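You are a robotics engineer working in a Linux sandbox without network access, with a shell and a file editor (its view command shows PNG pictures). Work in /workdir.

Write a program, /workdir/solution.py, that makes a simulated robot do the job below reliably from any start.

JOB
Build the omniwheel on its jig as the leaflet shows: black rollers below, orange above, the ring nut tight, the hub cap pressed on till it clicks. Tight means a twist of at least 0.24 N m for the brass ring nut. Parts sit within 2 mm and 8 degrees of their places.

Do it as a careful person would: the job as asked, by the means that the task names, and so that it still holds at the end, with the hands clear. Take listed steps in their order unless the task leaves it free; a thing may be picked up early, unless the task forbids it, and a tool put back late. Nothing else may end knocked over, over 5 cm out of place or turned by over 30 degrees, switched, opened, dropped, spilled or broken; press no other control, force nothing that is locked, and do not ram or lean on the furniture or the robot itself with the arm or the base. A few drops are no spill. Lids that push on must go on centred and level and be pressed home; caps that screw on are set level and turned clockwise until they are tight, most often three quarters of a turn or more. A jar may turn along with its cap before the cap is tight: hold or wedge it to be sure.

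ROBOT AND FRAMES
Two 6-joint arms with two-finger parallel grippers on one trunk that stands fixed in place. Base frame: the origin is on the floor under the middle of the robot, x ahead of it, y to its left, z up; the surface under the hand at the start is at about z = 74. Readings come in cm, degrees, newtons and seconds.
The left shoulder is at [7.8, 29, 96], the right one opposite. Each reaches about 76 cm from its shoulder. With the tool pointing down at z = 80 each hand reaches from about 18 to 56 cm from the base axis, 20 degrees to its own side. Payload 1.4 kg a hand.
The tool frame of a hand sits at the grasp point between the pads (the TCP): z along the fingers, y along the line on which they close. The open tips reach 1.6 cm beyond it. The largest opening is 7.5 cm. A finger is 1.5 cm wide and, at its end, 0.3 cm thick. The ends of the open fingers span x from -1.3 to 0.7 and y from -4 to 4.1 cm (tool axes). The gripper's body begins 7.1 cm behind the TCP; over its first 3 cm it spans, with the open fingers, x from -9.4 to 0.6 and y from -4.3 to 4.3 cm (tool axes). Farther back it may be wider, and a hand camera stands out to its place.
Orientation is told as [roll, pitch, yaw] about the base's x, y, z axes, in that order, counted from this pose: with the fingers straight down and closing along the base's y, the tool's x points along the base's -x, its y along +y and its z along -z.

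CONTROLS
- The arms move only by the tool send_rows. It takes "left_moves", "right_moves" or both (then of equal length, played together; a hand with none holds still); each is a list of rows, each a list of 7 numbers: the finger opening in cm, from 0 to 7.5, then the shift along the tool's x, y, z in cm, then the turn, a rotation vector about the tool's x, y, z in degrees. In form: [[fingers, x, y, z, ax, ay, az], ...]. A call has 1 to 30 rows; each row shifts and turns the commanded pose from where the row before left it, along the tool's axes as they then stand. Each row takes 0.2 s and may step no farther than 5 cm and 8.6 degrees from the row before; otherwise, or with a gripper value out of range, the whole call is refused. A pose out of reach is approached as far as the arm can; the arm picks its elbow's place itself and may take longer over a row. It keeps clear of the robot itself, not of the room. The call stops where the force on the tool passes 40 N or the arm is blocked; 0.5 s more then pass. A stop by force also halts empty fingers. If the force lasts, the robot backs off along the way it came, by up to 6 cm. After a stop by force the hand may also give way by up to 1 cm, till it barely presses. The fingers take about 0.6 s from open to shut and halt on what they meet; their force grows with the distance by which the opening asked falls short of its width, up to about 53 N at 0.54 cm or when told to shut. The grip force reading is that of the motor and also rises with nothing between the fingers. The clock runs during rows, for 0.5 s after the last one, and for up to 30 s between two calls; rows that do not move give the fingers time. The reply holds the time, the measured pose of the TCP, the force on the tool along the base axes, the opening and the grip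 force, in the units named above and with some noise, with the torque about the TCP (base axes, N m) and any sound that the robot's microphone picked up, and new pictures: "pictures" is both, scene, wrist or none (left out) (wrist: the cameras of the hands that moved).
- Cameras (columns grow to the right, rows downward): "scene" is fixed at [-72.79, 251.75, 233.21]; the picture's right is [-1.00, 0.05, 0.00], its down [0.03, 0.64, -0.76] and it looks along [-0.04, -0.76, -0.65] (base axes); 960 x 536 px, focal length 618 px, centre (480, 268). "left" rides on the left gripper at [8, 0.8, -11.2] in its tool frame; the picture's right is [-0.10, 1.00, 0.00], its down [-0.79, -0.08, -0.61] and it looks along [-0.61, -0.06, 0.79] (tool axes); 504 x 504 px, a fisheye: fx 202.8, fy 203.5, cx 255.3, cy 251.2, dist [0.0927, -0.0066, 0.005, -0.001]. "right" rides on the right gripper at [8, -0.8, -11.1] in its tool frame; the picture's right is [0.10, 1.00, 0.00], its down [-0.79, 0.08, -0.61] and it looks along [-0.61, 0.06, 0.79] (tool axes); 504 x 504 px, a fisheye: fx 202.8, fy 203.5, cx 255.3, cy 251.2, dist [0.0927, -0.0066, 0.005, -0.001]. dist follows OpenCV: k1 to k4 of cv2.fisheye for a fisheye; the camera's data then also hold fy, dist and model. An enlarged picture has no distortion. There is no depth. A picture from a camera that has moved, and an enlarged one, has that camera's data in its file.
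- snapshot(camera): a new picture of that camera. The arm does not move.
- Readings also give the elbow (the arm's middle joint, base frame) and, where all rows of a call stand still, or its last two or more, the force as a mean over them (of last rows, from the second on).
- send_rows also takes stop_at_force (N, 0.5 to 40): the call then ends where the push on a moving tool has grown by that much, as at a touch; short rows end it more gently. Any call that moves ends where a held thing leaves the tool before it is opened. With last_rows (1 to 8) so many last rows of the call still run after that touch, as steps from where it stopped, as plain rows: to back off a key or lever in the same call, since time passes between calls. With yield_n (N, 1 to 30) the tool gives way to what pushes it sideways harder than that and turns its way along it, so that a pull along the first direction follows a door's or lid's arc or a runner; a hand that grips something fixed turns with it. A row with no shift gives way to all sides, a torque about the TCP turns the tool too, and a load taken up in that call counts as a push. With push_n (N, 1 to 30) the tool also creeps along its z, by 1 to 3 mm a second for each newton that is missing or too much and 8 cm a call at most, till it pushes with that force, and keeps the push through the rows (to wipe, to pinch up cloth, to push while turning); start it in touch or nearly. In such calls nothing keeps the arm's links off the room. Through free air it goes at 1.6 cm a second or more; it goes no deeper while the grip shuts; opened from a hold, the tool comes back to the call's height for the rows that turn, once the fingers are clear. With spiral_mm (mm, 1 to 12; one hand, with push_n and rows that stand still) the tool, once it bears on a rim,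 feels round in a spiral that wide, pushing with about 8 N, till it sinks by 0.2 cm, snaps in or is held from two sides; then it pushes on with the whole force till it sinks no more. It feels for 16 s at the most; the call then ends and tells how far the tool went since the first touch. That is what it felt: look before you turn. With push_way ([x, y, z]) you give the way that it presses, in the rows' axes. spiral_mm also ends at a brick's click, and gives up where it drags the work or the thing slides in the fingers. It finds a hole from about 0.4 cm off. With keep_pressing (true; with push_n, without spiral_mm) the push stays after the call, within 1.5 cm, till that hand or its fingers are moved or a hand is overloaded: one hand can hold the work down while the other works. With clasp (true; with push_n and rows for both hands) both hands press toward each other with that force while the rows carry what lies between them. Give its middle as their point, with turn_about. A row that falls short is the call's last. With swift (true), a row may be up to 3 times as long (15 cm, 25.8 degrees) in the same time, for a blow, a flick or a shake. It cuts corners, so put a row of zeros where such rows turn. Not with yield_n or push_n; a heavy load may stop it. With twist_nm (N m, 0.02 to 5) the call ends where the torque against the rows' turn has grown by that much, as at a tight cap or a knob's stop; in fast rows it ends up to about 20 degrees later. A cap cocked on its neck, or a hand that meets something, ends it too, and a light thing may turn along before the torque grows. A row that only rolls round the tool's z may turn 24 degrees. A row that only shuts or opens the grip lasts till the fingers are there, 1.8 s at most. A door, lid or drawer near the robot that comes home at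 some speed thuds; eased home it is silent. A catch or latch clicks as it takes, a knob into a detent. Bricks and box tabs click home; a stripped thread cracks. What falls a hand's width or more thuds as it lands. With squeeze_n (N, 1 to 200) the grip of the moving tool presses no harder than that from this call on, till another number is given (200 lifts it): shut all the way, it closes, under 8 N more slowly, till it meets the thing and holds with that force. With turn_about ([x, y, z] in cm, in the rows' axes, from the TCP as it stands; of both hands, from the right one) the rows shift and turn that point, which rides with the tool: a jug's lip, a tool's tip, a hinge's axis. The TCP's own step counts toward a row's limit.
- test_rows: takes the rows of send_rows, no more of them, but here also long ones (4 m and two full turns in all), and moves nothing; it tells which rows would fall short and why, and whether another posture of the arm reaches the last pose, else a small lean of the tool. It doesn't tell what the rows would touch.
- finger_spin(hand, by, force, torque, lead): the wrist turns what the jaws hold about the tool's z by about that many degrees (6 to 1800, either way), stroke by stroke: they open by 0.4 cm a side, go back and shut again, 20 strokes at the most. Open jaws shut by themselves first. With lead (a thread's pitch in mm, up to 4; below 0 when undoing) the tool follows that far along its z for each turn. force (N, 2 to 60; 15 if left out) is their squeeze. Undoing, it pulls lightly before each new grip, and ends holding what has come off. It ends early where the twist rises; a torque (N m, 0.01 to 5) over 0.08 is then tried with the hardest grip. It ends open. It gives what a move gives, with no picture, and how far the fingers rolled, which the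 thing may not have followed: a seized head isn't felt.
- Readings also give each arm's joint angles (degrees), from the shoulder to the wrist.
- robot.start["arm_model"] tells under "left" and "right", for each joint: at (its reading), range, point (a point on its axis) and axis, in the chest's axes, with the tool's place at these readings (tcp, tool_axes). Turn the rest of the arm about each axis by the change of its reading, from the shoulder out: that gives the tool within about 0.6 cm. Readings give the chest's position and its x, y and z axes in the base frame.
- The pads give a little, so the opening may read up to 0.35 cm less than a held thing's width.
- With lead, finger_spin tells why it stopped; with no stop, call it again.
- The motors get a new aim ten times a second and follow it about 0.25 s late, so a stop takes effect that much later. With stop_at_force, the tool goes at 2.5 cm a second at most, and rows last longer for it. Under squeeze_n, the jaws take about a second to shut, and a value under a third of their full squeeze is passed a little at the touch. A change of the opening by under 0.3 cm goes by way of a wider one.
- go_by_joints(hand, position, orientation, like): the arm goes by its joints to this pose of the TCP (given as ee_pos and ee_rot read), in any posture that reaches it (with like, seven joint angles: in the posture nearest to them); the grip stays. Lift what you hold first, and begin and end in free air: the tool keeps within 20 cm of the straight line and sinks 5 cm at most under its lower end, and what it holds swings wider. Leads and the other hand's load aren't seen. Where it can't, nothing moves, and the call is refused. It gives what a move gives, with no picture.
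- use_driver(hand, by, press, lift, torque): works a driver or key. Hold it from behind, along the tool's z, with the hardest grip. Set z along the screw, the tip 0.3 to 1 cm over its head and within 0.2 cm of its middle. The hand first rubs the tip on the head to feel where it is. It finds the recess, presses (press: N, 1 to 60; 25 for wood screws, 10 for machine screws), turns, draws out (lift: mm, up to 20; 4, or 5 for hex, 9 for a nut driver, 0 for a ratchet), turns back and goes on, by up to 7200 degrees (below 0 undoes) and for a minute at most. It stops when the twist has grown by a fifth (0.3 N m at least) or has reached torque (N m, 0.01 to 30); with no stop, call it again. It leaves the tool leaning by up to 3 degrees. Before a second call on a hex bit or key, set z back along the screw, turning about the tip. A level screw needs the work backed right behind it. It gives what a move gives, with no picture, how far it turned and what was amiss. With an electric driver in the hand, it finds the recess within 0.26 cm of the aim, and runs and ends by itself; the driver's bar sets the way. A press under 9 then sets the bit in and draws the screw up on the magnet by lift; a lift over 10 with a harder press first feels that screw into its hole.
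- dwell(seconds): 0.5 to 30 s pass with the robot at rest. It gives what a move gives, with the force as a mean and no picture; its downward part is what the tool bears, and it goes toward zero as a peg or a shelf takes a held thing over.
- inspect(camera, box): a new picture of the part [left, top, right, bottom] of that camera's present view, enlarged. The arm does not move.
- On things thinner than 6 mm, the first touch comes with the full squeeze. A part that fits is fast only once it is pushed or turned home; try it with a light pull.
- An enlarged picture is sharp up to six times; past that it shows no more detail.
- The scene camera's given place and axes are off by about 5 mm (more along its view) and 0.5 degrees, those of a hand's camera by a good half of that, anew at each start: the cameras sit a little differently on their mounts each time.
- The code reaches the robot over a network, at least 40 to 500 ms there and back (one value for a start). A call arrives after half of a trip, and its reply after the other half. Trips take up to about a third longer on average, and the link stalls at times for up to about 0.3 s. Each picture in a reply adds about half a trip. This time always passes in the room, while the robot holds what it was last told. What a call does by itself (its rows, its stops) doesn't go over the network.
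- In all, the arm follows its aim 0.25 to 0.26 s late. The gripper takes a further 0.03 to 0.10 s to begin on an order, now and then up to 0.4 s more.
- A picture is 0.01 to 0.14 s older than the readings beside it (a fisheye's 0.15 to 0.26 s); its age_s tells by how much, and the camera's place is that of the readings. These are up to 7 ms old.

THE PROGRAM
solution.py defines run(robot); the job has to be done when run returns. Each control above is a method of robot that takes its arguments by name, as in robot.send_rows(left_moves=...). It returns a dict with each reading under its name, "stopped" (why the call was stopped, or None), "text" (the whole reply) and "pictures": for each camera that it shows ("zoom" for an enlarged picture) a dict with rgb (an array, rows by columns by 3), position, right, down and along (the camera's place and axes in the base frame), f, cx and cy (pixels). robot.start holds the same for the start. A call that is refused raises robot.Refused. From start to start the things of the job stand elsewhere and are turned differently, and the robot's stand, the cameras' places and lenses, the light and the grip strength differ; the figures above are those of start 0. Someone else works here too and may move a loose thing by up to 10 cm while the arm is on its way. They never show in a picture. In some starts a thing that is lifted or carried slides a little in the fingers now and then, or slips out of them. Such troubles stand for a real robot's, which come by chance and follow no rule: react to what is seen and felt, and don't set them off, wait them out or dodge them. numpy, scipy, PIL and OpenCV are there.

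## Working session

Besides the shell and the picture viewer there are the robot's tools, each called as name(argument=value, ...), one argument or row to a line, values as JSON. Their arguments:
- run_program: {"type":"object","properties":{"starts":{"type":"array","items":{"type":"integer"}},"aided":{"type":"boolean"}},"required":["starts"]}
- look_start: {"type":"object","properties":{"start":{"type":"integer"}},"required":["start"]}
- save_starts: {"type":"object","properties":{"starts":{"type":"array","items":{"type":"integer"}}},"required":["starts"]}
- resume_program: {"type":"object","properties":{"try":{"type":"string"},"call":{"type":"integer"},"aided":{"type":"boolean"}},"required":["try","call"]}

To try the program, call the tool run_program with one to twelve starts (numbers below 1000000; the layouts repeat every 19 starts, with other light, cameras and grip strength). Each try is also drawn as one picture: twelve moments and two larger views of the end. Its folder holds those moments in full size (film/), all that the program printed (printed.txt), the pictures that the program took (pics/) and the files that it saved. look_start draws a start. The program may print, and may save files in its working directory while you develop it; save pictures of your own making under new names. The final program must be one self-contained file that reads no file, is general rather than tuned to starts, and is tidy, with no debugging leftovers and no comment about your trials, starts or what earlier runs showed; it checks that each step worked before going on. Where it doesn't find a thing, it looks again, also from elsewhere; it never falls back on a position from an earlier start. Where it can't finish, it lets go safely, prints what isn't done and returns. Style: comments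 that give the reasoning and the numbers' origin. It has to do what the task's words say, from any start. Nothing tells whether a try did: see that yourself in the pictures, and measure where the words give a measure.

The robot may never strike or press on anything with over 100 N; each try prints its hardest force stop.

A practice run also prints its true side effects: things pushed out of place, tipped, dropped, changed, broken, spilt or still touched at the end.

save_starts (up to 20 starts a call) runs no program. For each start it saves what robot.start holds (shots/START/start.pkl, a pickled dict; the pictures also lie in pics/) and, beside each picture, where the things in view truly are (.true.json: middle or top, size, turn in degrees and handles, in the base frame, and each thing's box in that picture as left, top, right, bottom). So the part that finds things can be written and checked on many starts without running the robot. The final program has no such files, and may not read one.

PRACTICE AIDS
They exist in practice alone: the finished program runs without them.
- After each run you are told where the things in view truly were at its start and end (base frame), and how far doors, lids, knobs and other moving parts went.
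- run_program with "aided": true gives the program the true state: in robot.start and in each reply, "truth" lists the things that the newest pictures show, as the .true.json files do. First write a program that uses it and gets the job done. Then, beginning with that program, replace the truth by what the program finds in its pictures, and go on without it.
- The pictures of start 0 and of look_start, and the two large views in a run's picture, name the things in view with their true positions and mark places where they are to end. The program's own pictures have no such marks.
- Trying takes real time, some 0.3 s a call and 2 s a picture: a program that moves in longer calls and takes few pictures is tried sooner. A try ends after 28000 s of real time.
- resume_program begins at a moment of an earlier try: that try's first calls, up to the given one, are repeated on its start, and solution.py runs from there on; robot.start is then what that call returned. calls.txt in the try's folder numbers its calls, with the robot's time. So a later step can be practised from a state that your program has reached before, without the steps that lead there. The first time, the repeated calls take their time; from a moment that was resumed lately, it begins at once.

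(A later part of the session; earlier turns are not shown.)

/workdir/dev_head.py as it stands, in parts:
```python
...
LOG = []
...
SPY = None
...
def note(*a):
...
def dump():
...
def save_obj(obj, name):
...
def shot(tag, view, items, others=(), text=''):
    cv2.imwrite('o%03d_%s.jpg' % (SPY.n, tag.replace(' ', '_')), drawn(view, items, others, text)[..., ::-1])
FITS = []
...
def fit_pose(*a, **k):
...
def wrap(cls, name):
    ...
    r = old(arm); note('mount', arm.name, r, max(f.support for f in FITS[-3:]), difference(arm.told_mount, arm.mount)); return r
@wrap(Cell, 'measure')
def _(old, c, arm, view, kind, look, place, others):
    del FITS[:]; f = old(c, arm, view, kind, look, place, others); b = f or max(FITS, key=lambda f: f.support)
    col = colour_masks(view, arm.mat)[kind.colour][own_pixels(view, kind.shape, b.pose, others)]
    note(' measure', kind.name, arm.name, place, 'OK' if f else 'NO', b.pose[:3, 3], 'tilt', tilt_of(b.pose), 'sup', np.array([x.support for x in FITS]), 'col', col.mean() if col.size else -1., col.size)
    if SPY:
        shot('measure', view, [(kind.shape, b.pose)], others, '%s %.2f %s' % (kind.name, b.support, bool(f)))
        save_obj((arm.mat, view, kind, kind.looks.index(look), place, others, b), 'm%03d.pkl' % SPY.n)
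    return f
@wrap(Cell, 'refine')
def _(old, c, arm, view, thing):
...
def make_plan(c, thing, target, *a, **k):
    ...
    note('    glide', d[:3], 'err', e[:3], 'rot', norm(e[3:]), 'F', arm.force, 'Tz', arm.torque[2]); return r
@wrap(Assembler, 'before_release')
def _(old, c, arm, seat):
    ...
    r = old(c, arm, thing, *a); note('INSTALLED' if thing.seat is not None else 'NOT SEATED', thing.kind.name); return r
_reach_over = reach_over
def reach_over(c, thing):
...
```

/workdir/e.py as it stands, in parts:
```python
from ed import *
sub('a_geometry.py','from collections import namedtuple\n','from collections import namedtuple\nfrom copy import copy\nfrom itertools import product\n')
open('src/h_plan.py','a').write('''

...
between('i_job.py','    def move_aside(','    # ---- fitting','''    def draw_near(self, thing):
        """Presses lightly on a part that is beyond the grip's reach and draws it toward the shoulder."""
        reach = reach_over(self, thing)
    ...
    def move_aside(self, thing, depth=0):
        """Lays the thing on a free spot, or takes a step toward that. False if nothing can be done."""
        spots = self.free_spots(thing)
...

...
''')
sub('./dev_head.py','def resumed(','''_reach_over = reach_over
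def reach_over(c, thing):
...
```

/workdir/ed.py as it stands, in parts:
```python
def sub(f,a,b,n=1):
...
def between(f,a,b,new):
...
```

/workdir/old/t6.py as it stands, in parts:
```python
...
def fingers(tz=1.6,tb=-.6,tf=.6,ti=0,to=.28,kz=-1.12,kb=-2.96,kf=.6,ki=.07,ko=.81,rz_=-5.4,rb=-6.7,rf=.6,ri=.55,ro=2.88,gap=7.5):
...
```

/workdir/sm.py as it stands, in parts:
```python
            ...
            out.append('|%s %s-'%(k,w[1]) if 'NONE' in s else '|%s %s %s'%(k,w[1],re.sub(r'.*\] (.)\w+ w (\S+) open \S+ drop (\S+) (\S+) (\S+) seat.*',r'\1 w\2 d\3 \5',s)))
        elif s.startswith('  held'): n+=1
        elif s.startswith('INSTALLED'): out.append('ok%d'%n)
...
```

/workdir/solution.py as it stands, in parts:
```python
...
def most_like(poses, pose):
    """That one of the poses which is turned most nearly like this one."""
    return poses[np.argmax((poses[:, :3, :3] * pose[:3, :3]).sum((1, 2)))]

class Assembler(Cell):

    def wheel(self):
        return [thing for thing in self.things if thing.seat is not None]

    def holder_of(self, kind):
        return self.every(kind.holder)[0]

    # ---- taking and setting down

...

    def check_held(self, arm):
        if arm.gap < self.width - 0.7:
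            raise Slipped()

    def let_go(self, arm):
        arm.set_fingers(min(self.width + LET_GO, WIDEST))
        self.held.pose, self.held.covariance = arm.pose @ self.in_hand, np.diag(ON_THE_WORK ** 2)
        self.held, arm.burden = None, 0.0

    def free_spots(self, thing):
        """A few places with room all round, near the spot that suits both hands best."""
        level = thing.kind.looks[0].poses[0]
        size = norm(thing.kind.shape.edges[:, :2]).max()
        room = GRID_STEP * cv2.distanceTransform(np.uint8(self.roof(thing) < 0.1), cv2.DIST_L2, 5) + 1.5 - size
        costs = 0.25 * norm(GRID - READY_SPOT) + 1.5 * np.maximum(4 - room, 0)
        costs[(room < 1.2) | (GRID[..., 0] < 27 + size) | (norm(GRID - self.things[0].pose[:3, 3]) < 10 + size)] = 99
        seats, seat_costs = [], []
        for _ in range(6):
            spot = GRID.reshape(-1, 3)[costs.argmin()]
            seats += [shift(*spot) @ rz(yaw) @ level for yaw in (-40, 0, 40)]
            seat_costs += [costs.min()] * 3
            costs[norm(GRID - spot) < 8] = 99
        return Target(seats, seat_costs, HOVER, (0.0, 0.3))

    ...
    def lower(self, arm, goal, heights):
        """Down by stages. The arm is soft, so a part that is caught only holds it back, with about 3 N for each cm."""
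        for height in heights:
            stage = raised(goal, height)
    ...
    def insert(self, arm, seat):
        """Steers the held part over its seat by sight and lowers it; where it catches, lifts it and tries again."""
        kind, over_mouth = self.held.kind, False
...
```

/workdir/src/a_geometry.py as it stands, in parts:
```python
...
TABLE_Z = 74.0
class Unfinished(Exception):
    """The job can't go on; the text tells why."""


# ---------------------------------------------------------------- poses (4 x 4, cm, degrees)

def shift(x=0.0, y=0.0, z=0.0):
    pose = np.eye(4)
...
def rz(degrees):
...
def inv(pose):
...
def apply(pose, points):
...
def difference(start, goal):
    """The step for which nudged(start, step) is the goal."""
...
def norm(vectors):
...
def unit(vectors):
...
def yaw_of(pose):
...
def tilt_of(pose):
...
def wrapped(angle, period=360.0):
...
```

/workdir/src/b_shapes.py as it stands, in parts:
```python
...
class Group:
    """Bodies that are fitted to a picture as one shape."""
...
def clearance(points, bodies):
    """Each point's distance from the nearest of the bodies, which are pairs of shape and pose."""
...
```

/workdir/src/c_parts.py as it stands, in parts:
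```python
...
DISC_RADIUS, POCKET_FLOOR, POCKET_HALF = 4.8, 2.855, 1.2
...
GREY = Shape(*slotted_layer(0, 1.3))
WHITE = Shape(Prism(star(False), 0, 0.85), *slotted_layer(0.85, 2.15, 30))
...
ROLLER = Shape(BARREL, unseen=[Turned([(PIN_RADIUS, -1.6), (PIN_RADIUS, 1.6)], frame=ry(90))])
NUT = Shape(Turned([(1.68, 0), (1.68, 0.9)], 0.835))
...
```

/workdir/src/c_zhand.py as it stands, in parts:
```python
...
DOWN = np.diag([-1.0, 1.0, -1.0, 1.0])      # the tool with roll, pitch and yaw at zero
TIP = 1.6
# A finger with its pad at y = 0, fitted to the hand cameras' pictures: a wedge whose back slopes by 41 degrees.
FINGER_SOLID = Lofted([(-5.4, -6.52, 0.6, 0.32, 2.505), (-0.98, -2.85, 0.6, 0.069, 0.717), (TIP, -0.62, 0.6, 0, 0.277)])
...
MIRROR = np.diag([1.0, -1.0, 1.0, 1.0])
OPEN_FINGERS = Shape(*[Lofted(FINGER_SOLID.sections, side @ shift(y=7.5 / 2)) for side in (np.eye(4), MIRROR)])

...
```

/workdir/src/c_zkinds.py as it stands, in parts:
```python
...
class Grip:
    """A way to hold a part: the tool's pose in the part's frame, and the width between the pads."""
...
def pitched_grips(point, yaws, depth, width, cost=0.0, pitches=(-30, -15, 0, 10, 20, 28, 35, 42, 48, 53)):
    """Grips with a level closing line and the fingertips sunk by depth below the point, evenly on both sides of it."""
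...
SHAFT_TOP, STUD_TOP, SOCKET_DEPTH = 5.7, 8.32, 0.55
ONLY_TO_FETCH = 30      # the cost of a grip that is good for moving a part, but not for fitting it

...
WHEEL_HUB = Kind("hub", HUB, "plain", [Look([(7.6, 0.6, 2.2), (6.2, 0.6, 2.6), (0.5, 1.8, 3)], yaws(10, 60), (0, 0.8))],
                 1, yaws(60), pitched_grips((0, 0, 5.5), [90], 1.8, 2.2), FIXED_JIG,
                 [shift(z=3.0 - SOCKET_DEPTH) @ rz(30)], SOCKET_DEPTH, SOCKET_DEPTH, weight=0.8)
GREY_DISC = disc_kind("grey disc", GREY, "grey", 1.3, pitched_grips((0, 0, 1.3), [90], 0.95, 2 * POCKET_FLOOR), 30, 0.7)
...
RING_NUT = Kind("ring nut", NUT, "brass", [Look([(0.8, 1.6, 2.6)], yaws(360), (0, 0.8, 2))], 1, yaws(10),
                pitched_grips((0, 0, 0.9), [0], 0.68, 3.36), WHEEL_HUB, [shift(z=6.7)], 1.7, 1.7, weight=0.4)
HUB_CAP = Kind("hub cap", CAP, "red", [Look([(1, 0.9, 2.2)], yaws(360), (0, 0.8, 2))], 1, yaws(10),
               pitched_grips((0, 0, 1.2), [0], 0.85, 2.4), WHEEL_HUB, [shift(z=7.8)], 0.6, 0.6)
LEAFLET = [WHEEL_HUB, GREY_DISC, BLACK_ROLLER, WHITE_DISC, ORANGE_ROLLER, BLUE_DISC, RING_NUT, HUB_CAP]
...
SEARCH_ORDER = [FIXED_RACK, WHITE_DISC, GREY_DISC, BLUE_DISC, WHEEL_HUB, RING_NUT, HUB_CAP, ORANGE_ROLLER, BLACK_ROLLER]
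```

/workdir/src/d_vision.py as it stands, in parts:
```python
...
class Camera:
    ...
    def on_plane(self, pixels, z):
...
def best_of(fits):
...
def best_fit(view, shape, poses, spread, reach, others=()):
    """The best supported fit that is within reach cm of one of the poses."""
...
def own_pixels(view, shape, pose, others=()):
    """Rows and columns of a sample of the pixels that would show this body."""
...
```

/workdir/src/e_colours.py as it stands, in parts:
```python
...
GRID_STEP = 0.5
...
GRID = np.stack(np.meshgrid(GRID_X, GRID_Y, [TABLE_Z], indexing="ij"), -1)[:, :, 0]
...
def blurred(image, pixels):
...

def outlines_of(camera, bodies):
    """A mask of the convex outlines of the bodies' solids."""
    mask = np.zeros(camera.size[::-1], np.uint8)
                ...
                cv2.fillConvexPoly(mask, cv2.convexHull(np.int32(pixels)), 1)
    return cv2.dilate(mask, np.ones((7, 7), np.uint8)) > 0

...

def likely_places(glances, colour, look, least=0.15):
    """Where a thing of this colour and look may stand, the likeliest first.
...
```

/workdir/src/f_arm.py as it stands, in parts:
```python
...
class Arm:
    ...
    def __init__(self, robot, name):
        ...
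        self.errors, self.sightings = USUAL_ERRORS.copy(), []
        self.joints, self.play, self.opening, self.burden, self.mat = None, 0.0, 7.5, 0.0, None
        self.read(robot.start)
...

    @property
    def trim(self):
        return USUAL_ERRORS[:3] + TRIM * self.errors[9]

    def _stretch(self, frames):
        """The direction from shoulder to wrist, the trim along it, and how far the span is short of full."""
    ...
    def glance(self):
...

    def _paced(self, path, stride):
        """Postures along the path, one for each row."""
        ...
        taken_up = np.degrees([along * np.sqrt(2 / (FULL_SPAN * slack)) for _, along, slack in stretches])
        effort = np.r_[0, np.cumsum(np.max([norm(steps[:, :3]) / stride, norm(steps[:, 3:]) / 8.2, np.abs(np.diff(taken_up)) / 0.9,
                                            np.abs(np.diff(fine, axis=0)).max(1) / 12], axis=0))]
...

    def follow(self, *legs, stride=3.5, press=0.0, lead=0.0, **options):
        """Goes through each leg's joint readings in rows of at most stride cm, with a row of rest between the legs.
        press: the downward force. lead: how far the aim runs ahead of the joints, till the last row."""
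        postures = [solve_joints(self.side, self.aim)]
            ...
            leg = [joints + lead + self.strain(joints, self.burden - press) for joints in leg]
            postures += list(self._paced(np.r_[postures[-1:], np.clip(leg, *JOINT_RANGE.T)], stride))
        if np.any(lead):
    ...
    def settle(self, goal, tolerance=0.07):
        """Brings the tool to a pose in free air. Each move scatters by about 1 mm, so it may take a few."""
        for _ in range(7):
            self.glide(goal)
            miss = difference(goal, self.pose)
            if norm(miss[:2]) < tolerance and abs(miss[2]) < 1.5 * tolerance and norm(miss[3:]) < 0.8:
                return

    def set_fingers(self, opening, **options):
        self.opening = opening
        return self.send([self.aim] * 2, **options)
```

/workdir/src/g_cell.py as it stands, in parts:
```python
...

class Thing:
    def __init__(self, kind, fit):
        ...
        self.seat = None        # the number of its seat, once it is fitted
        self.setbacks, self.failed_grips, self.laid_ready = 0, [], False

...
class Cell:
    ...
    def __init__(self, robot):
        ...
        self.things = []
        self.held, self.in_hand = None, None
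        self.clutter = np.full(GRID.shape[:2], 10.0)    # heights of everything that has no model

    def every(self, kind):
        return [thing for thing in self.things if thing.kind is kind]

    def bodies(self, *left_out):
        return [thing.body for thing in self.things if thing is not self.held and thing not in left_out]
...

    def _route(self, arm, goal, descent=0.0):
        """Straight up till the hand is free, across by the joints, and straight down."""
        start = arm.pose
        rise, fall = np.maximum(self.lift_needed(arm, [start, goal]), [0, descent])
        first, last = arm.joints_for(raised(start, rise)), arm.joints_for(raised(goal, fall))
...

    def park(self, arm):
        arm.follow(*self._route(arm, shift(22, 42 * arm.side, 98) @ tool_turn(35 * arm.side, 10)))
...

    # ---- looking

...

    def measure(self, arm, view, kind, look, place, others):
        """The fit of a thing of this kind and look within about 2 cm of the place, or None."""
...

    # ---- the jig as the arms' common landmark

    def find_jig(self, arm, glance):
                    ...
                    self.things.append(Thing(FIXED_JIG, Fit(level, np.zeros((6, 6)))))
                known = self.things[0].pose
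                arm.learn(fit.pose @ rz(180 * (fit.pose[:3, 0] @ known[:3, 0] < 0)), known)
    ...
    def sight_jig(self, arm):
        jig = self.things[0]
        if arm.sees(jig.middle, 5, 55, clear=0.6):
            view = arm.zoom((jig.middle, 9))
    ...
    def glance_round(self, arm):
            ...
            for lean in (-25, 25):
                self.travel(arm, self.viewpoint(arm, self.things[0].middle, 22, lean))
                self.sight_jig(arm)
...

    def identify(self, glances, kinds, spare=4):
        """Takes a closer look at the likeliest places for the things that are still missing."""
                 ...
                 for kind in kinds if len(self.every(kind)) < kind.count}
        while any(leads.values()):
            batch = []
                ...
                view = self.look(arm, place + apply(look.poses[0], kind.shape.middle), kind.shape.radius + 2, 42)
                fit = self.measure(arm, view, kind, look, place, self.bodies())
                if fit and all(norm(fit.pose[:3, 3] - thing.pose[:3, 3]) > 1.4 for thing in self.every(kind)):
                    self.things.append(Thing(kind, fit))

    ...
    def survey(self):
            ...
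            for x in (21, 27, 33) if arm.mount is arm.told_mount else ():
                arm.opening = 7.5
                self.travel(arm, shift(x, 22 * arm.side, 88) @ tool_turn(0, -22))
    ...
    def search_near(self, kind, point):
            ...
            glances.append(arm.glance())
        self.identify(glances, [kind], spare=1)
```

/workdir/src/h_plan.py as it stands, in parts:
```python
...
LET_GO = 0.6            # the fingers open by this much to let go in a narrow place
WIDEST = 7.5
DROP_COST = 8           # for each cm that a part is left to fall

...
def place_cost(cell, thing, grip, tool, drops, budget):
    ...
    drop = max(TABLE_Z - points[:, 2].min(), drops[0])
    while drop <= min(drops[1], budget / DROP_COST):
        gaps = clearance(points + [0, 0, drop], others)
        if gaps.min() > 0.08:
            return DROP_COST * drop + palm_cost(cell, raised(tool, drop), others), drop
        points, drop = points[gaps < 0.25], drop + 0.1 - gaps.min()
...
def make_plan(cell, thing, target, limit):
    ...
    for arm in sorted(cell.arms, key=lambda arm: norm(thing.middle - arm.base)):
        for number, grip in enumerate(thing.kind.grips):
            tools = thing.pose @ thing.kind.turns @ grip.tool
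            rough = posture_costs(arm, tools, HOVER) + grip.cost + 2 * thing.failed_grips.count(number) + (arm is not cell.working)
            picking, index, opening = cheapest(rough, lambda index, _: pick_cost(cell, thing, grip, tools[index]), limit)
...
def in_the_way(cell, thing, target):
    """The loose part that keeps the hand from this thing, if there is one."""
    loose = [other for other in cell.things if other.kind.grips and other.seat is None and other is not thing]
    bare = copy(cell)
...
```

```bash
cd /workdir && cp -r src old/src_026 && python - <<'EOF'
from ed import *
# ---- arm
sub('f_arm.py',"def _paced(self, path, stride):","def _paced(self, path, stride, swing):")
sub('f_arm.py',"norm(steps[:, 3:]) / 8.2,","norm(steps[:, 3:]) / swing,")
sub('f_arm.py',"def follow(self, *legs, stride=3.5, press=0.0","def follow(self, *legs, stride=3.5, swing=8.2, press=0.0")
sub('f_arm.py',"in rows of at most stride cm, with a row of rest between the legs.\n        press:","in rows of at most stride cm and swing degrees, with a row of rest\n        between the legs. press:")
sub('f_arm.py',"*JOINT_RANGE.T)], stride))","*JOINT_RANGE.T)], stride, swing))")
between('f_arm.py',"        for _ in range(7):\n            self.glide(goal)","    def set_fingers",'''        for _ in range(7):
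            miss = difference(goal, self.pose)
            if norm(miss[:2]) < tolerance and abs(miss[2]) < 0.14 and norm(miss[3:]) < 0.8:
                return
            self.glide(goal)

''')
sub('f_arm.py',"    def set_fingers(self, opening, **options):\n        self.opening = opening\n","    def set_fingers(self, opening, **options):\n        self.opening = min(opening, WIDEST)\n")
sub('f_arm.py',"None, 0.0, 7.5, 0.0, None","None, 0.0, WIDEST, 0.0, None")
sub('c_zhand.py',"TIP = 1.6\n","TIP, WIDEST = 1.6, 7.5\n")
sub('c_zhand.py',"shift(y=7.5 / 2)","shift(y=WIDEST / 2)")
sub('h_plan.py',"WIDEST = 7.5\n","")
sub('a_geometry.py','''    """The job can't go on; the text tells why."""
''','''    """The job can't go on; the text tells why."""


class Slipped(Exception):
    """The part is no longer between the fingers."""
''')
# ---- kinds
sub('c_zkinds.py',"[shift(z=6.7)], 1.7, 1.7, weight=0.4)","[shift(z=6.7)], 1.62, 1.62, (THREAD, THREAD), 0.4)")
sub('c_zkinds.py',"[shift(z=7.8)], 0.6, 0.6)","[shift(z=7.8)], 0.55, 0.55, (0.4, 0.4))")
sub('c_zkinds.py',"ONLY_TO_FETCH = 30 ","THREAD = 0.85           # the nut slides down the stud to this height over its seat; the rest takes six turns\nONLY_TO_FETCH = 30 ")
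# ---- planner
sub('h_plan.py',"while drop <= min(drops[1], budget / DROP_COST):","while drop <= min(drops[1], drops[0] + budget / DROP_COST):")
sub('h_plan.py',"return DROP_COST * drop + palm_cost","return DROP_COST * (drop - drops[0]) + palm_cost")
sub('h_plan.py',"loose = [other for other in cell.things if other.kind.grips and other.seat is None and other is not thing]","loose = [other for other in cell.loose() if other is not thing]")
open('src/h_plan.py','a').write('''

def widest_stroke(cell, nut):
    """The arm, the grip and the first and last yaw of the longest clockwise stroke round the nut.
    The more upright the hand, the less the twist pulls the wheel sideways."""
    choices, angles = [], np.arange(0, 121, 8)
    for arm, grip in product(cell.arms, pitched_grips((0, 0, 0.9), [0], 0.62, 3.36, pitches=range(0, 50, 6))):
        heading, ends = heading_to(arm, nut.middle), []
        for sense in (1, -1):
            tools = shift(*nut.pose[:3, 3]) @ np.array([rz(heading + sense * angle) for angle in angles]) @ grip.tool
            fine = arm.room(arm.joints_for(tools)).min(1) > 3
            fine &= [palm_cost(cell, raised(tool, -THREAD), cell.bodies(nut)) < 2 for tool in tools]
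            ends.append(heading + sense * angles[np.cumprod(fine).sum() - 1] * fine[0])
        choices.append((ends[0] - ends[1] + tilt_of(grip.tool), arm, grip, *ends))
    return max(choices, key=lambda choice: choice[0] * (choice[3] > choice[4]))[1:]
''')
# ---- colours
between('e_colours.py',"def likely_places",None,'''def likely_places(glances, colour, look, floors=(0,), region=WITHIN_REACH, known=()):
    """Where a thing of this colour and look may stand, the likeliest first. The known bodies don't count.

    Laid together on a plane at the right height, the pictures agree on a patch of its colour.
    """
    masks = [(glance.view, glance.masks[colour], glance.sight & ~outlines_of(glance.view, known, 3)) for glance in glances]
    scores = []
    for floor in floors:
        score = 1.0
        for height, inner, outer in look.spots:
            hits, seen = np.sum([from_above(view, [mask & sight, sight], floor + height) for view, mask, sight in masks], axis=0)
            share = hits / (seen + 0.5)
            score = np.minimum(score, ring_mean(share, 0, inner) - ring_mean(share, outer, outer + 1))
        scores.append(blurred(score, 0.7))
    score = np.max(scores, axis=0)
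    size = 2 * round(0.75 * look.spots[0][2] / GRID_STEP) + 1
    top = (score == cv2.dilate(score, np.ones((size, size), np.uint8))) & (score > 0.15) & region
    places = GRID[top] + np.outer(np.array(floors)[np.argmax(scores, axis=0)[top]], [0, 0, 1])
    return places[np.argsort(-score[top])]
''')
sub('e_colours.py','''def outlines_of(camera, bodies):
    """A mask of the convex outlines of the bodies' solids."""''','''def outlines_of(camera, bodies, brush=7):
    """A mask of the convex outlines of the bodies' solids, drawn with a brush so many pixels wide."""''')
sub('e_colours.py',"np.ones((7, 7), np.uint8)) > 0","np.ones((brush, brush), np.uint8)) > 0")
# ---- cell
sub('g_cell.py',"    def every(self, kind):","    @property\n    def jig(self):\n        return self.things[0]\n\n    def every(self, kind):")
sub('g_cell.py',"    def bodies(self, *left_out):",'''    def wheel(self):
        return [thing for thing in self.things if thing.seat is not None]

    def loose(self):
        return [thing for thing in self.things if thing.kind.grips and thing.seat is None]

    def bodies(self, *left_out):''')
sub('g_cell.py',"known = self.things[0].pose","known = self.jig.pose")
sub('g_cell.py',"jig = self.things[0]\n        if","jig = self.jig\n        if")
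sub('g_cell.py',"self.things[0].middle","self.jig.middle")
sub('g_cell.py',"arm.opening = 7.5","arm.opening = WIDEST")
sub('g_cell.py',"def _route(self, arm, goal, descent=0.0):","def _route(self, arm, goal, descent, detour):")
sub('g_cell.py',"[0, descent])","[0, descent]) + detour")
between('g_cell.py',"    def park(self, arm):","    # ---- looking",'''    def check_held(self, arm):
        if self.held and arm.gap < self.width - 0.6:
            raise Slipped()

    def move(self, arm, goal, descent=0.0):
        """Where something unseen stops the arm, it tries again higher up."""
        for detour in (0, 4, 8):
            reply = arm.follow(*self._route(arm, goal, descent, detour), stride=2.2 if self.held else 4)
            self.check_held(arm)
            if not reply["stopped"]:
                return
        raise Unfinished("the %s arm's way is blocked" % arm.name)

    def park(self, arm):
        self.move(arm, shift(22, 42 * arm.side, 98) @ tool_turn(35 * arm.side, 10))

    def travel(self, arm, goal, descent=0.0):
        if arm is not self.working:
            self.park(self.arms[arm is self.arms[0]])
            self.working = arm
        self.move(arm, goal, descent)

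''')
sub('g_cell.py',"self.held, self.in_hand = None, None","self.held, self.in_hand, self.width = None, None, None")
between('g_cell.py',"    def measure(self, arm, view","    # ---- the jig as",'''    def measure(self, view, kind, look, place, others):
        """The best fit of a thing of this kind and look within about 2 cm of the place."""
        fit = best_fit(view, kind.shape, shift(*place) @ look.poses, ON_SOMETHING, 2.2, others)
        # One picture tells little of the distance; it is exact once the thing is known to lie on the table.
        level = rz(yaw_of(fit.pose @ inv(look.poses[0]))) @ look.poses[0]
        middle = apply(level, kind.shape.middle)
        there = view.on_plane(view.pixels(apply(fit.pose, kind.shape.middle)), TABLE_Z + middle[2])
        level = shift(*(there - middle)) @ level
        if clearance(apply(level, kind.shape.edges[:, :3]), others).min() > -0.1:
            on_table = fit_pose(view, kind.shape, level, ON_THE_TABLE, others)
            if on_table.support > 0.8 * fit.support:
                return on_table
        return fit

    def refine(self, arm, view, thing):
        """Brings the thing's pose up to date from a new picture. False if it is no longer there."""
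        kind, others = thing.kind, self.bodies(thing)
        fit = fit_pose(view, kind.shape, thing.pose, thing.covariance + np.diag(TRAINED_ARM ** 2), others, 0.3)
        if fit.support < GOOD_SUPPORT + 0.1:
            look = max(kind.looks, key=lambda look: abs(look.poses[0, 2, :3] @ thing.pose[2, :3]))
            fresh = self.measure(view, kind, look, thing.pose[:3, 3] - look.poses[0, :3, 3], others)
            if fresh.support > fit.support + 0.03:
                fit = fresh
        # The few edges of a small part may fit by chance, so its colour has to show too.
        there = fit.support > GOOD_SUPPORT - 0.04 and (kind.shape.radius > 3 or coloured(arm, [view], kind, fit.pose, others) > 0.35)
        if there:
            thing.pose, thing.covariance = fit.pose, fit.covariance
        return there

''')
sub('g_cell.py','''class Thing:''','''def coloured(arm, views, kind, pose, others):
    """The share of this kind's colour where the pictures would show it at this pose."""
    pixels = np.concatenate([colour_masks(view, arm.mat)[kind.colour][own_pixels(view, kind.shape, pose, others)] for view in views])
    return pixels.sum() / max(pixels.size, 30)


class Thing:''')
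between('g_cell.py',"    def identify(self","        while any(leads",'''    def leads(self, glances, kind, spare):
        """The likeliest looks and places of the missing things of this kind: on the table, or on the wheel."""
        known = [thing.body for thing in self.every(kind)]
        faces = [apply(part.pose, part.kind.shape.edges[:, :3])[:, 2].max() for part in self.wheel() if part.kind.shape in (GREY, WHITE)]
        leads = []
        for look in kind.looks:
            places = list(likely_places(glances, kind.colour, look, look.floors, known=known)[:kind.count - len(known) + spare])
            if faces:
                floors = max(faces) - TABLE_Z + np.array([0] if kind.count > 1 else [0.9, 2.5, 4])
                over_wheel = norm(GRID - self.jig.pose[:3, 3]) < DISC_RADIUS
                places += list(likely_places(glances, kind.colour, look, floors, over_wheel, known)[:1])
            leads += [(look, place) for place in places]
        return leads

    def identify(self, glances, kinds, spare=4):
        """Takes a closer look at the likeliest places for the things that are still missing."""
        leads = {kind: self.leads(glances, kind, spare) for kind in kinds if len(self.every(kind)) < kind.count}
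''')
sub('g_cell.py','''                fit = self.measure(arm, view, kind, look, place, self.bodies())
                if fit and all(norm(fit.pose[:3, 3] - thing.pose[:3, 3]) > 1.4 for thing in self.every(kind)):
''','''                fit = self.measure(view, kind, look, place, self.bodies())
                new = all(norm(fit.pose[:3, 3] - thing.pose[:3, 3]) > 1.4 for thing in self.every(kind))
                if new and fit.support > GOOD_SUPPORT and coloured(arm, [view], kind, fit.pose, self.bodies()) > 0.45:
''')
sub('g_cell.py',"self.identify(glances, [kind], spare=1)","self.identify(glances, [kind], spare=2)")
EOF
cat > src/i_job.py <<'EOF'


# ---------------------------------------------------------------- taking parts and setting them down

SQUEEZE = 20
IN_HAND = np.array([0.3, 0.04, 0.3, 3, 6, 2])       # how far a held part may be off its planned pose, in tool axes
ON_THE_WORK = np.array([0.3, 0.3, 0.3, 5, 5, 5])
READY_SPOT = np.array([36, 0, TABLE_Z])             # both hands can stand upright here and turn every way


class Handler(Cell):

    def lose(self, thing, near):
        self.things.remove(thing)
        self.search_near(thing.kind, near)

    def confirm(self, thing):
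        """Looks whether the thing is still in its place, and searches round about if it isn't."""
        arm = self.nearer_arm(thing.middle)
        there = self.refine(arm, self.look(arm, thing.middle, thing.kind.shape.radius + 2, 24), thing)
        if not there:
            self.lose(thing, thing.middle)
        return there

    def pick_up(self, thing, pick):
        """False if the last look finds the thing moved, or if the fingers don't close on it as planned."""
        arm, planned = pick.arm, thing.pose
        arm.opening = pick.opening
        self.travel(arm, raised(pick.tool, HOVER), descent=1)
        thing.tried_grips.append(pick.grip)
        if not self.refine(arm, arm.zoom((thing.middle, thing.kind.shape.radius + 1.5)), thing):
            return False
        moved = difference(planned, thing.pose)
        if norm(moved[:3]) > 0.6 or norm(moved[3:]) > 10:
            return False
        tool = thing.pose @ inv(planned) @ pick.tool
        arm.settle(raised(tool, 1.7), 0.15)
        arm.settle(tool, 0.1)
        if norm(difference(tool, arm.pose)[:3]) > 0.3:
            return False
        arm.set_fingers(0, squeeze_n=SQUEEZE)
        if not -0.4 < arm.gap - pick.grip.width < 0.25:
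            arm.set_fingers(pick.opening)
            return False
        self.held, self.in_hand, self.width = thing, inv(tool) @ thing.pose, pick.grip.width
        arm.burden = thing.kind.weight
        return True

    def let_go(self, arm):
        arm.set_fingers(self.width + (LET_GO if self.held.kind.shape is ROLLER else 1.4))
        self.held.pose, self.held.covariance = arm.pose @ self.in_hand, np.diag(ON_THE_WORK ** 2)
        self.held, arm.burden = None, 0.0

    def free_spots(self, thing):
        """A few places with room all round, near the spot that suits both hands best."""
        level = thing.kind.looks[0].poses[0]
        size = norm(thing.kind.shape.edges[:, :2]).max()
        room = GRID_STEP * cv2.distanceTransform(np.uint8(self.roof(thing) < 0.1), cv2.DIST_L2, 5) + 1.5 - size
        costs = 0.25 * norm(GRID - READY_SPOT) + 1.5 * np.maximum(4 - room, 0)
        costs[(room < 1.2) | (GRID[..., 0] < 27 + size) | (norm(GRID - self.jig.pose[:3, 3]) < 10 + size)] = 99
        seats, seat_costs = [], []
        for _ in range(6):
            spot = GRID.reshape(-1, 3)[costs.argmin()]
            seats += [shift(*spot) @ rz(yaw) @ level for yaw in (-40, 0, 40)]
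            seat_costs += [costs.min()] * 3
            costs[norm(GRID - spot) < 8] = 99
        return Target(seats, seat_costs, HOVER, (0.0, 0.3))

    def set_down(self, arm, place):
        thing = self.held
        self.travel(arm, raised(place.tool, place.drop + 1.2), descent=1)
        arm.glide(raised(place.tool, place.drop - 0.1))
        self.check_held(arm)
        self.let_go(arm)
        thing.pose, thing.laid_ready, thing.tried_grips = place.tool @ self.in_hand, True, []

    def put_away(self, arm):
        """Lays the held part on a free spot."""
        _, place = best_place(self, arm, self.held, Grip(inv(self.in_hand), self.width), self.free_spots(self.held), 98)
        if place is None:
            raise Unfinished("there is no room to lay the %s down" % self.held.kind.name)
        self.set_down(arm, place)

    def draw_near(self, thing):
        """Presses lightly on a part that is beyond the grip's reach and draws it toward the shoulder."""
        reach = reach_over(self, thing)
        if reach is None:
            return False
        (arm, tool, beyond), planned = reach, thing.middle
        arm.opening = 0
        self.travel(arm, raised(tool, 1.2), descent=1)
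        self.refine(arm, arm.zoom((thing.middle, thing.kind.shape.radius + 1.5)), thing)
        if norm(thing.middle - planned) > 1:
            return True
        tool, inward = shift(*(thing.middle - planned)) @ tool, unit((arm.base - planned) * [1, 1, 0])
        stroke = 4 * inward
        if thing.kind.shape is ROLLER:
            # Across its axis it rolls, at half the finger's speed; the stroke ends before the tip is over its crest.
            axis = thing.pose[:3, 0]
            stroke = 1.8 * beyond * inward + (4 - 1.8 * beyond) * (axis @ inward) * axis
        arm.settle(raised(tool, 0.4), 0.15)
        arm.glide(tool, press=2)
        arm.glide(shift(*stroke) @ tool, stride=0.4, press=2)
        arm.glide(raised(arm.pose, 1.5))
        thing.pose, thing.covariance = shift(*stroke / 2) @ thing.pose, np.diag(ON_THE_TABLE ** 2)
        return True

    def move_aside(self, thing, depth=0):
        """Lays the thing on a free spot, or takes a step toward that. False if nothing can be done."""
        spots = self.free_spots(thing)
        plan = make_plan(self, thing, spots, 2 * ONLY_TO_FETCH)
        if plan:
            if self.pick_up(thing, plan[0]):
                self.set_down(self.working, plan[1])
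            return True
        blocker = in_the_way(self, thing, spots) if depth < 2 else None
        if blocker and (not self.confirm(blocker) or self.move_aside(blocker, depth + 1)):
            return True
        return norm((thing.middle - self.nearer_arm(thing.middle).base)[:2]) > 58 and self.draw_near(thing)
EOF
cat > src/j_build.py <<'EOF'


# ---------------------------------------------------------------- building the wheel

WORK_AT_REST = np.array([0.3, 0.3, 0.2, 1, 1, 3])
PLAY_IN_JIG = np.array([0.15, 0.15, 0.1, 1.5, 1.5, 3])
PLAY_IN_SEAT = np.array([0.06, 0.06, 0.03, 0.5, 0.5, 1.5])
# The torque reading holds up to about 0.15 N m of the joints' friction, so this much leaves the 0.24 N m a wide margin.
TIGHT = 0.5


def in_axes_of(pose, spread):
    axes = np.kron(np.eye(2), pose[:3, :3])
    return axes * spread ** 2 @ axes.T


def most_like(poses, pose):
    """That one of the poses which is turned most nearly like this one."""
    return poses[np.argmax((poses[:, :3, :3] * pose[:3, :3]).sum((1, 2)))]


def turned_about(point, angle, pose):
    return shift(*point) @ rz(angle) @ shift(*-point) @ pose


class Assembler(Handler):
    """Fitted parts are kept at their nominal poses. Each picture of the wheel tells how far the arm finds it off them."""

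    def seats_of(self, kind):
        return self.every(kind.holder)[0].pose @ kind.seats

    def free_seats(self, kind):
        taken = [thing.seat for thing in self.every(kind)]
        costs = [np.inf if number in taken else 0 for number in range(kind.count)]
        return Target(self.seats_of(kind), costs, kind.entry + 1, kind.drops)

    # ---- seeing the work

    def sight_work(self, view, doubtful=None):
        """Moves the view to where it fits the jig and the wheel, and gives the motion from their nominal
        pose to the one at which the arm finds them. None if the picture doesn't show them."""
        pivot = raised(self.jig.pose, 4)

        def fitted(parts, starts, spread):
            group = Group([(part.kind.shape, inv(pivot) @ part.pose) for part in parts])
            others = [thing.body for thing in self.things[1:] if thing not in parts]
            return best_of(fit_pose(view, group, start, spread, others, reach) for start, reach in starts)

        wheel = [part for part in self.wheel() if part is not doubtful]
        fit = fitted([self.jig, *wheel], [(pivot, 0.25), (pivot, 0.6)], WORK_AT_REST)
        if wheel:
            fit = fitted(wheel, [(fit.pose @ rz(yaw), 0.25) for yaw in (-1.5, 1.5)], PLAY_IN_JIG)
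        if fit.support < 0.33:
            return None
        view.move(pivot @ inv(fit.pose))
        return fit.pose @ inv(pivot)

    def sight_held(self, view, tool):
        """Finds how the part lies between the fingers, since it may have slid."""
        shape, pose, spread = self.held.kind.shape, tool @ self.in_hand, in_axes_of(tool, IN_HAND)
        fit = best_of(fit_pose(view, shape, pose, spread, self.bodies(), reach) for reach in (0.2, 0.5))
        if fit.support > GOOD_SUPPORT:
            self.in_hand = inv(tool) @ fit.pose
        return fit.support > GOOD_SUPPORT

    def line_up(self, arm, seat, seen_before=True):
        """From a picture of the held part and the work: the tool's pose that has the part in this seat,
        and how far over that the fingers must let go. None if the picture doesn't show them, or the wheel is tipped."""
        held, kind = self.held, self.held.kind
        self.check_held(arm)
        held.pose = arm.pose @ self.in_hand
        view = arm.zoom((held.middle, min(kind.shape.radius, 5) + 0.6), (self.every(kind.holder)[0].middle, 5.3))
        offset = self.sight_work(view)
        if offset is None or tilt_of(offset) > 2:
            return None
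        # Close to a far seat, the hub hides the part; then the last sight of it has to do.
        if not self.sight_held(view, inv(offset) @ arm.pose) and not seen_before:
            return None
        tool = most_like(self.seats_of(kind)[seat] @ kind.turns @ inv(self.in_hand), arm.pose)
        _, drop = place_cost(self, held, Grip(inv(self.in_hand), self.width), tool, (kind.drops[0], kind.mouth), np.inf)
        return offset @ tool, min(kind.mouth, kind.drops[1] + 0.25) if drop is None else drop

    def sits(self, arm, views, part):
        """Whether the pictures show the part in its seat, and no better anywhere near it."""
        kind, others = part.kind, self.bodies(part)
        snug = fit_pose(views, kind.shape, part.pose, PLAY_IN_SEAT, others, 0.15)
        starts = [part.pose @ shift(0, aside, up) for aside, up in ((0, 0.2), (-0.3, 0.45), (0.3, 0.45))]
        loose = best_of(fit_pose(views, kind.shape, start, ON_THE_WORK, others, 0.25) for start in starts)
        off = difference(most_like(part.pose @ kind.turns, loose.pose), loose.pose)
        astray = (norm(off[:3]) > 0.2 or norm(off[3:]) > 7) and loose.support > snug.support + 0.06
        return snug.support > 0.35 and not astray and (kind.count == 1 or coloured(arm, views, kind, part.pose, others) > 0.5)

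    def inspect(self, arm, kind):
        """Looks from two sides, and in doubt from three more, whether the fitted parts of this kind sit.
        Those that don't are loose parts again, wherever they lie."""
        doubtful = [part for part in self.wheel() if part.kind is kind]
        middle = np.r_[self.jig.middle[:2], doubtful[0].middle[2]]
        for leans in ((-20, 20), (32, 5, -32)):
            views = [self.look(arm, middle, 7, 25, lean) for lean in leans]
            views = [view for view in views if self.sight_work(view, doubtful[0] if kind.count == 1 else None) is not None] or views
            doubtful = [part for part in doubtful if not self.sits(arm, views, part)]
            if not doubtful:
                return
        for part in doubtful:
            part.seat, others = None, self.bodies(part)
            starts = [part.pose @ shift(0, aside, up) for aside in (-0.4, 0.4) for up in np.arange(0.4, kind.mouth + 0.3, 0.5)]
            fit = best_of(fit_pose(views, kind.shape, start, ON_SOMETHING, others, 0.4) for start in starts)
            part.pose, part.covariance = fit.pose, fit.covariance
            if fit.support < GOOD_SUPPORT:
                self.lose(part, middle)

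    # ---- fitting a part

    def lower(self, arm, goal, drop):
        """Down by stages. The arm is soft, so a part that is caught only holds it back, with about 3 N for each cm.
        A part on the wheel's axis is then turned to and fro, which lets it find its way."""
        kind = self.held.kind
        for height in [*np.arange(kind.mouth - 0.8, drop + 0.4, -1.3), drop]:
            stage = raised(goal, height)
            arm.glide(stage, stride=0.3)
            if arm.pose[2, 3] > stage[2, 3] + 0.35 and kind.count == 1:
                axis = (stage @ self.in_hand)[:3, 3]
                arm.follow(*[[arm.joints_for(turned_about(axis, angle, stage))] for angle in (2, 4, 1, -2, -4, -1, 3, -3, 0)])
            self.check_held(arm)
            if arm.pose[2, 3] > stage[2, 3] + 0.35:
                return False
        return True

    def height_in_seat(self, arm, seat):
        """How far a picture shows the held part over its seat; infinite unless it is right in line with it."""
        sight = self.line_up(arm, seat)
        if sight is None:
            return np.inf
        off = difference(sight[0] @ self.in_hand, arm.pose @ self.in_hand)
        return off[2] if norm(off[:2]) < 0.16 and norm(off[3:]) < 5 else np.inf

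    def press_cap(self, arm):
        """Presses harder step by step till the cap clicks, which takes about 11 N."""
        joints, clicked = arm.joints, False
        for force in (4, 8, 12, 15, 18):
            reply = arm.follow([joints], press=force, stride=1)
            clicked = any(sound in str(reply.get("heard")) for sound in ("snap", "click"))
            if clicked or reply["stopped"]:
                break
        arm.follow([joints], press=1.5, stride=1)
        return clicked or self.height_in_seat(arm, 0) < 0.12

    def insert(self, arm, place):
        """Steers the held part over its seat by sight and lowers it; where it catches, lifts it and tries again."""
        kind = self.held.kind
        for height in (1, 4):
            self.travel(arm, raised(place.tool, kind.entry + height), descent=1)
            sight = self.line_up(arm, place.seat, seen_before=False)
            if sight:
                break
        else:
            return False
        if kind.entry > kind.mouth:
            arm.settle(raised(sight[0], kind.entry + 0.4), 0.15)
        for _ in range(6):
            arm.settle(raised(sight[0], kind.mouth + 0.3), 0.12)
            goal, drop = sight = self.line_up(arm, place.seat) or sight
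            arm.settle(raised(goal, kind.mouth + 0.3))
            if self.lower(arm, goal, drop) and self.height_in_seat(arm, place.seat) < drop + 0.3:
                if kind is not HUB_CAP or self.press_cap(arm):
                    return True
        return False

    # ---- the nut

    def sight_nut(self, arm, nut):
        """The nut's place as the arm finds it, and its height over its seat. None if it isn't on the stud."""
        view = arm.zoom((nut.middle - [0, 0, 1.5], 5.5))
        offset = self.sight_work(view)
        starts = [raised(nut.pose, -sunk) for sunk in (0, 0.3)]
        fit = best_of(fit_pose(view, NUT, start, [0.1, 0.1, 0.3, 3, 3, 1], self.bodies(nut), 0.3) for start in starts)
        if offset is None or fit.support < 0.35:
            return None
        nut.pose = fit.pose
        return (offset @ fit.pose)[:3, 3], fit.pose[2, 3] - self.seats_of(RING_NUT)[0, 2, 3]

    def tighten(self, arm, joints_at, yaw, last):
        """Turns on in small steps; the soft arm winds up by about 0.13 N m a degree once the nut stands. True when tight."""
        twist = 0.0
        while twist < TIGHT and yaw > last:
            yaw -= np.clip((TIGHT + 0.05 - twist) / 0.13, 1, 3.5)
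            if arm.follow([joints_at(yaw)], press=3)["stopped"]:
                return False
            twist = arm.torque[2]
        return twist >= TIGHT

    def screw_down(self, nut):
        """Runs the nut down stroke by stroke with a light grip, then tightens it with a hard one. True when it is tight."""
        arm, grip, first, last = widest_stroke(self, nut)
        place, stalls, turned = nut.pose[:3, 3], 0, 0

        def tool_at(yaw):
            return shift(*place) @ rz(yaw) @ grip.tool

        def joints_at(yaw):
            return arm.joints_for(tool_at(yaw))

        def arc(end):
            start = first + wrapped(yaw_of(arm.pose @ inv(grip.tool)) - (first + last) / 2) - (first - last) / 2
            return [joints_at(yaw) for yaw in np.linspace(start, end, int(abs(end - start) / 4) + 2)]

        arm.opening = grip.width + 1.3
        self.travel(arm, raised(tool_at(first), 1.5), descent=1)
        for _ in range(12 + int(9 * 360 / (first - last))):
            sight = self.sight_nut(arm, nut)
            if sight is None or (turned > 900 and sight[1] > THREAD - 0.1):
                return False
            place, height = sight
            home = stalls > 0 and height < 0.2
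            start = min(first, (first + last) / 2 + 45) if home else first
            arm.settle(tool_at(start), 0.12)
            arm.set_fingers(0, squeeze_n=40 if home else 12)
            tight = False
            if abs(arm.gap - grip.width) > 0.4:
                pass
            elif home:
                tight = self.tighten(arm, joints_at, start, last)
            else:
                # A stop takes a quarter of a second to act, so the last turn is made slowly.
                reply = arm.follow(arc(last), swing=8.2 if height > 0.2 else 4, press=1.5, twist_nm=0.2)
                stalls = stalls + 1 if "torque" in str(reply["stopped"]) else 0
                turned += 0 if reply["stopped"] else first - last
            arm.follow([arm.joints])
            arm.set_fingers(grip.width + 1.3)
            if tight:
                return True
            arm.follow(arc(min(first, (first + last) / 2 + 45) if stalls and height < 0.3 else first))
        return False

    # ---- the order of work

    def next_part(self, kind):
        """The loose thing to deal with now: first what would be buried under the wheel or lies on it, then the handiest part."""
        def in_the_works(thing):
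            low = thing.middle[2] < TABLE_Z + 3.5
            return norm((thing.middle - self.jig.middle)[:2]) < 7.5 and (kind in (WHEEL_HUB, GREY_DISC) or not low)

        things = [thing for thing in self.loose() if thing.kind is kind or (in_the_works(thing) and thing.setbacks < 2)]
        return min(things, key=lambda thing: (thing.setbacks + len(thing.tried_grips) // 2, not in_the_works(thing), thing.kind is kind,
                                              not thing.laid_ready, norm(thing.middle - self.working.base)))

    def finish_off(self, thing, seat):
        """What is left to do once a part lies in its seat."""
        if thing.kind is not RING_NUT or self.screw_down(thing):
            thing.seat, thing.pose = seat, self.seats_of(thing.kind)[seat]
            self.inspect(self.working, thing.kind)

    def work_on(self, kind):
        """One step toward having all parts of this kind in their seats."""
        thing = self.next_part(kind)
        if not self.confirm(thing):
            return
        plan = None
        if thing.kind is kind:
            target = self.free_seats(kind)
            gaps = norm(target.seats[:, :3, 3] - thing.pose[:3, 3]) + target.costs
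            # A nut that has taken the thread must not be lifted: the wheel would come along.
            if gaps.min() < (THREAD - 0.1 if kind is RING_NUT else 0.25) and not thing.setbacks:
                thing.setbacks += kind is not RING_NUT
                return self.finish_off(thing, gaps.argmin())
            plan = make_plan(self, thing, target, 24 if thing.laid_ready else 12)
        if plan is None:
            thing.setbacks += not self.move_aside(thing)
            if thing.setbacks > 3:
                raise Unfinished("neither hand can get at the " + thing.kind.name)
        elif self.pick_up(thing, plan[0]):
            if self.insert(self.working, plan[1]):
                self.let_go(self.working)
                self.finish_off(thing, plan[1].seat)
            else:
                self.put_away(self.working)
                if self.wheel():
                    self.inspect(self.working, max((part.kind for part in self.wheel()), key=LEAFLET.index))

    def missing(self):
        """The kinds that aren't yet all in their seats, in the leaflet's order."""
        return [kind for kind in LEAFLET if sum(part.kind is kind for part in self.wheel()) < kind.count]

    def build(self):
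        steps, searches = dict.fromkeys(LEAFLET, 0), 0
        while self.missing():
            kind = self.missing()[0]
            steps[kind] += 1
            if steps[kind] > 20 + 5 * kind.count:
                raise Unfinished("the %s won't go in" % kind.name)
            if not any(thing.kind is kind for thing in self.loose()):
                searches += 1
                if searches > 3:
                    raise Unfinished("a %s is nowhere to be seen" % kind.name)
                self.survey()
                continue
            searches = 0
            try:
                self.work_on(kind)
            except Slipped:
                arm, fallen, self.held = self.working, self.held, None
                arm.burden, arm.opening = 0.0, arm.gap
                self.lose(fallen, np.r_[arm.pose[:2, 3], TABLE_Z])

    def clear_off(self):
        """Lays down what is still held and takes both hands away."""
        try:
            if self.held:
                self.put_away(self.working)
        except Slipped:
            self.held = None
        for arm in self.arms:
            self.park(arm)


def do_job(assembler, robot):
    for stage in (assembler.build, assembler.clear_off):
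        try:
            stage()
        except (Unfinished, robot.Refused) as trouble:
            print("Stopped:", trouble)
    if assembler.missing():
        print("Not fitted:", ", ".join(kind.name for kind in assembler.missing()))
    else:
        print("The omniwheel is built: all parts sit, the ring nut is tight and the hub cap is on.")
EOF
python - <<'EOF'
from ed import *
sub('g_cell.py',"self.setbacks, self.failed_grips, self.laid_ready","self.setbacks, self.tried_grips, self.laid_ready")
sub('h_plan.py',"for number, grip in enumerate(thing.kind.grips):","for grip in thing.kind.grips:")
sub('h_plan.py',"2 * thing.failed_grips.count(number)","1.5 * thing.tried_grips.count(grip)")
D='./dev_head.py'
between(D,"@wrap(Cell, 'measure')","@wrap(Cell, 'refine')",'''@wrap(Cell, 'measure')
def _(old, c, view, kind, look, place, others):
    b = old(c, view, kind, look, place, others)
    note(' measure', kind.name, c.working.name, place, b.pose[:3, 3], 'tilt', tilt_of(b.pose), 'sup', b.support, 'col', coloured(c.working, [view], kind, b.pose, others))
    if SPY:
        shot('measure', view, [(kind.shape, b.pose)], others, '%s %.2f' % (kind.name, b.support))
        save_obj((c.working.mat, view, kind, kind.looks.index(look), place, others, b), 'm%03d.pkl' % SPY.n)
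    return b
''')
between(D,"@wrap(Assembler, 'before_release')","_reach_over = reach_over",'''@wrap(Assembler, 'height_in_seat')
def _(old, c, arm, seat):
    r = old(c, arm, seat); note('  HEIGHT', r); return r
@wrap(Assembler, 'line_up')
def _(old, c, arm, seat, **k):
    r = old(c, arm, seat, **k)
    if r is None: note('!lineup none')
    else:
        S = c.seats_of(c.held.kind)[seat]; d = difference(r[0] @ c.in_hand, arm.pose @ c.in_hand)
        note('  LINE at', d[:3] @ S[:3, :3], d[3:] @ S[:3, :3], 'drop', r[1])
    return r
@wrap(Assembler, 'lower')
def _(old, c, arm, goal, drop):
    n = SPY.n; r = old(c, arm, goal, drop); note('  lowered', r, arm.pose[2, 3] - goal[2, 3], 'wiggles', SPY.n - n - sum(l[0] == 'glide' and l[1] > n for l in LOG)); return r
@wrap(Assembler, 'sits')
def _(old, c, arm, views, part):
    r = old(c, arm, views, part); b = best_of(FITS[-3:])
    note('  sits' if r else '!doubt', part.kind.name, part.seat, FITS[-4].support, b.support, difference(np.eye(4), inv(part.pose) @ b.pose))
    if not r and SPY: save_obj((c, arm, views, part), 'sits%03d.pkl' % SPY.n)
    return r
@wrap(Assembler, 'work_on')
def _(old, c, kind):
    save_obj(c, 'state%03d.pkl' % SPY.n)
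    try: old(c, kind)
    except Slipped: note('!SLIPPED', c.working.pose[:3, 3], c.working.gap); raise
    finally: dump()
    save_obj(c, 'state%03d.pkl' % SPY.n)
@wrap(Arm, 'set_fingers')
def _(old, arm, opening, **k):
    r = old(arm, opening, **k); note('   fingers', opening, '->', arm.gap, r[arm.name + '_gripper_force']); return r
@wrap(Assembler, 'pick_up')
def _(old, c, thing, pick):
    r = old(c, thing, pick)
    if not r: note('!nopick')
    return r
@wrap(Assembler, 'survey')
def _(old, c):
    old(c); note('!survey lacks', *[k.name for k in SEARCH_ORDER if len(c.every(k)) < k.count])
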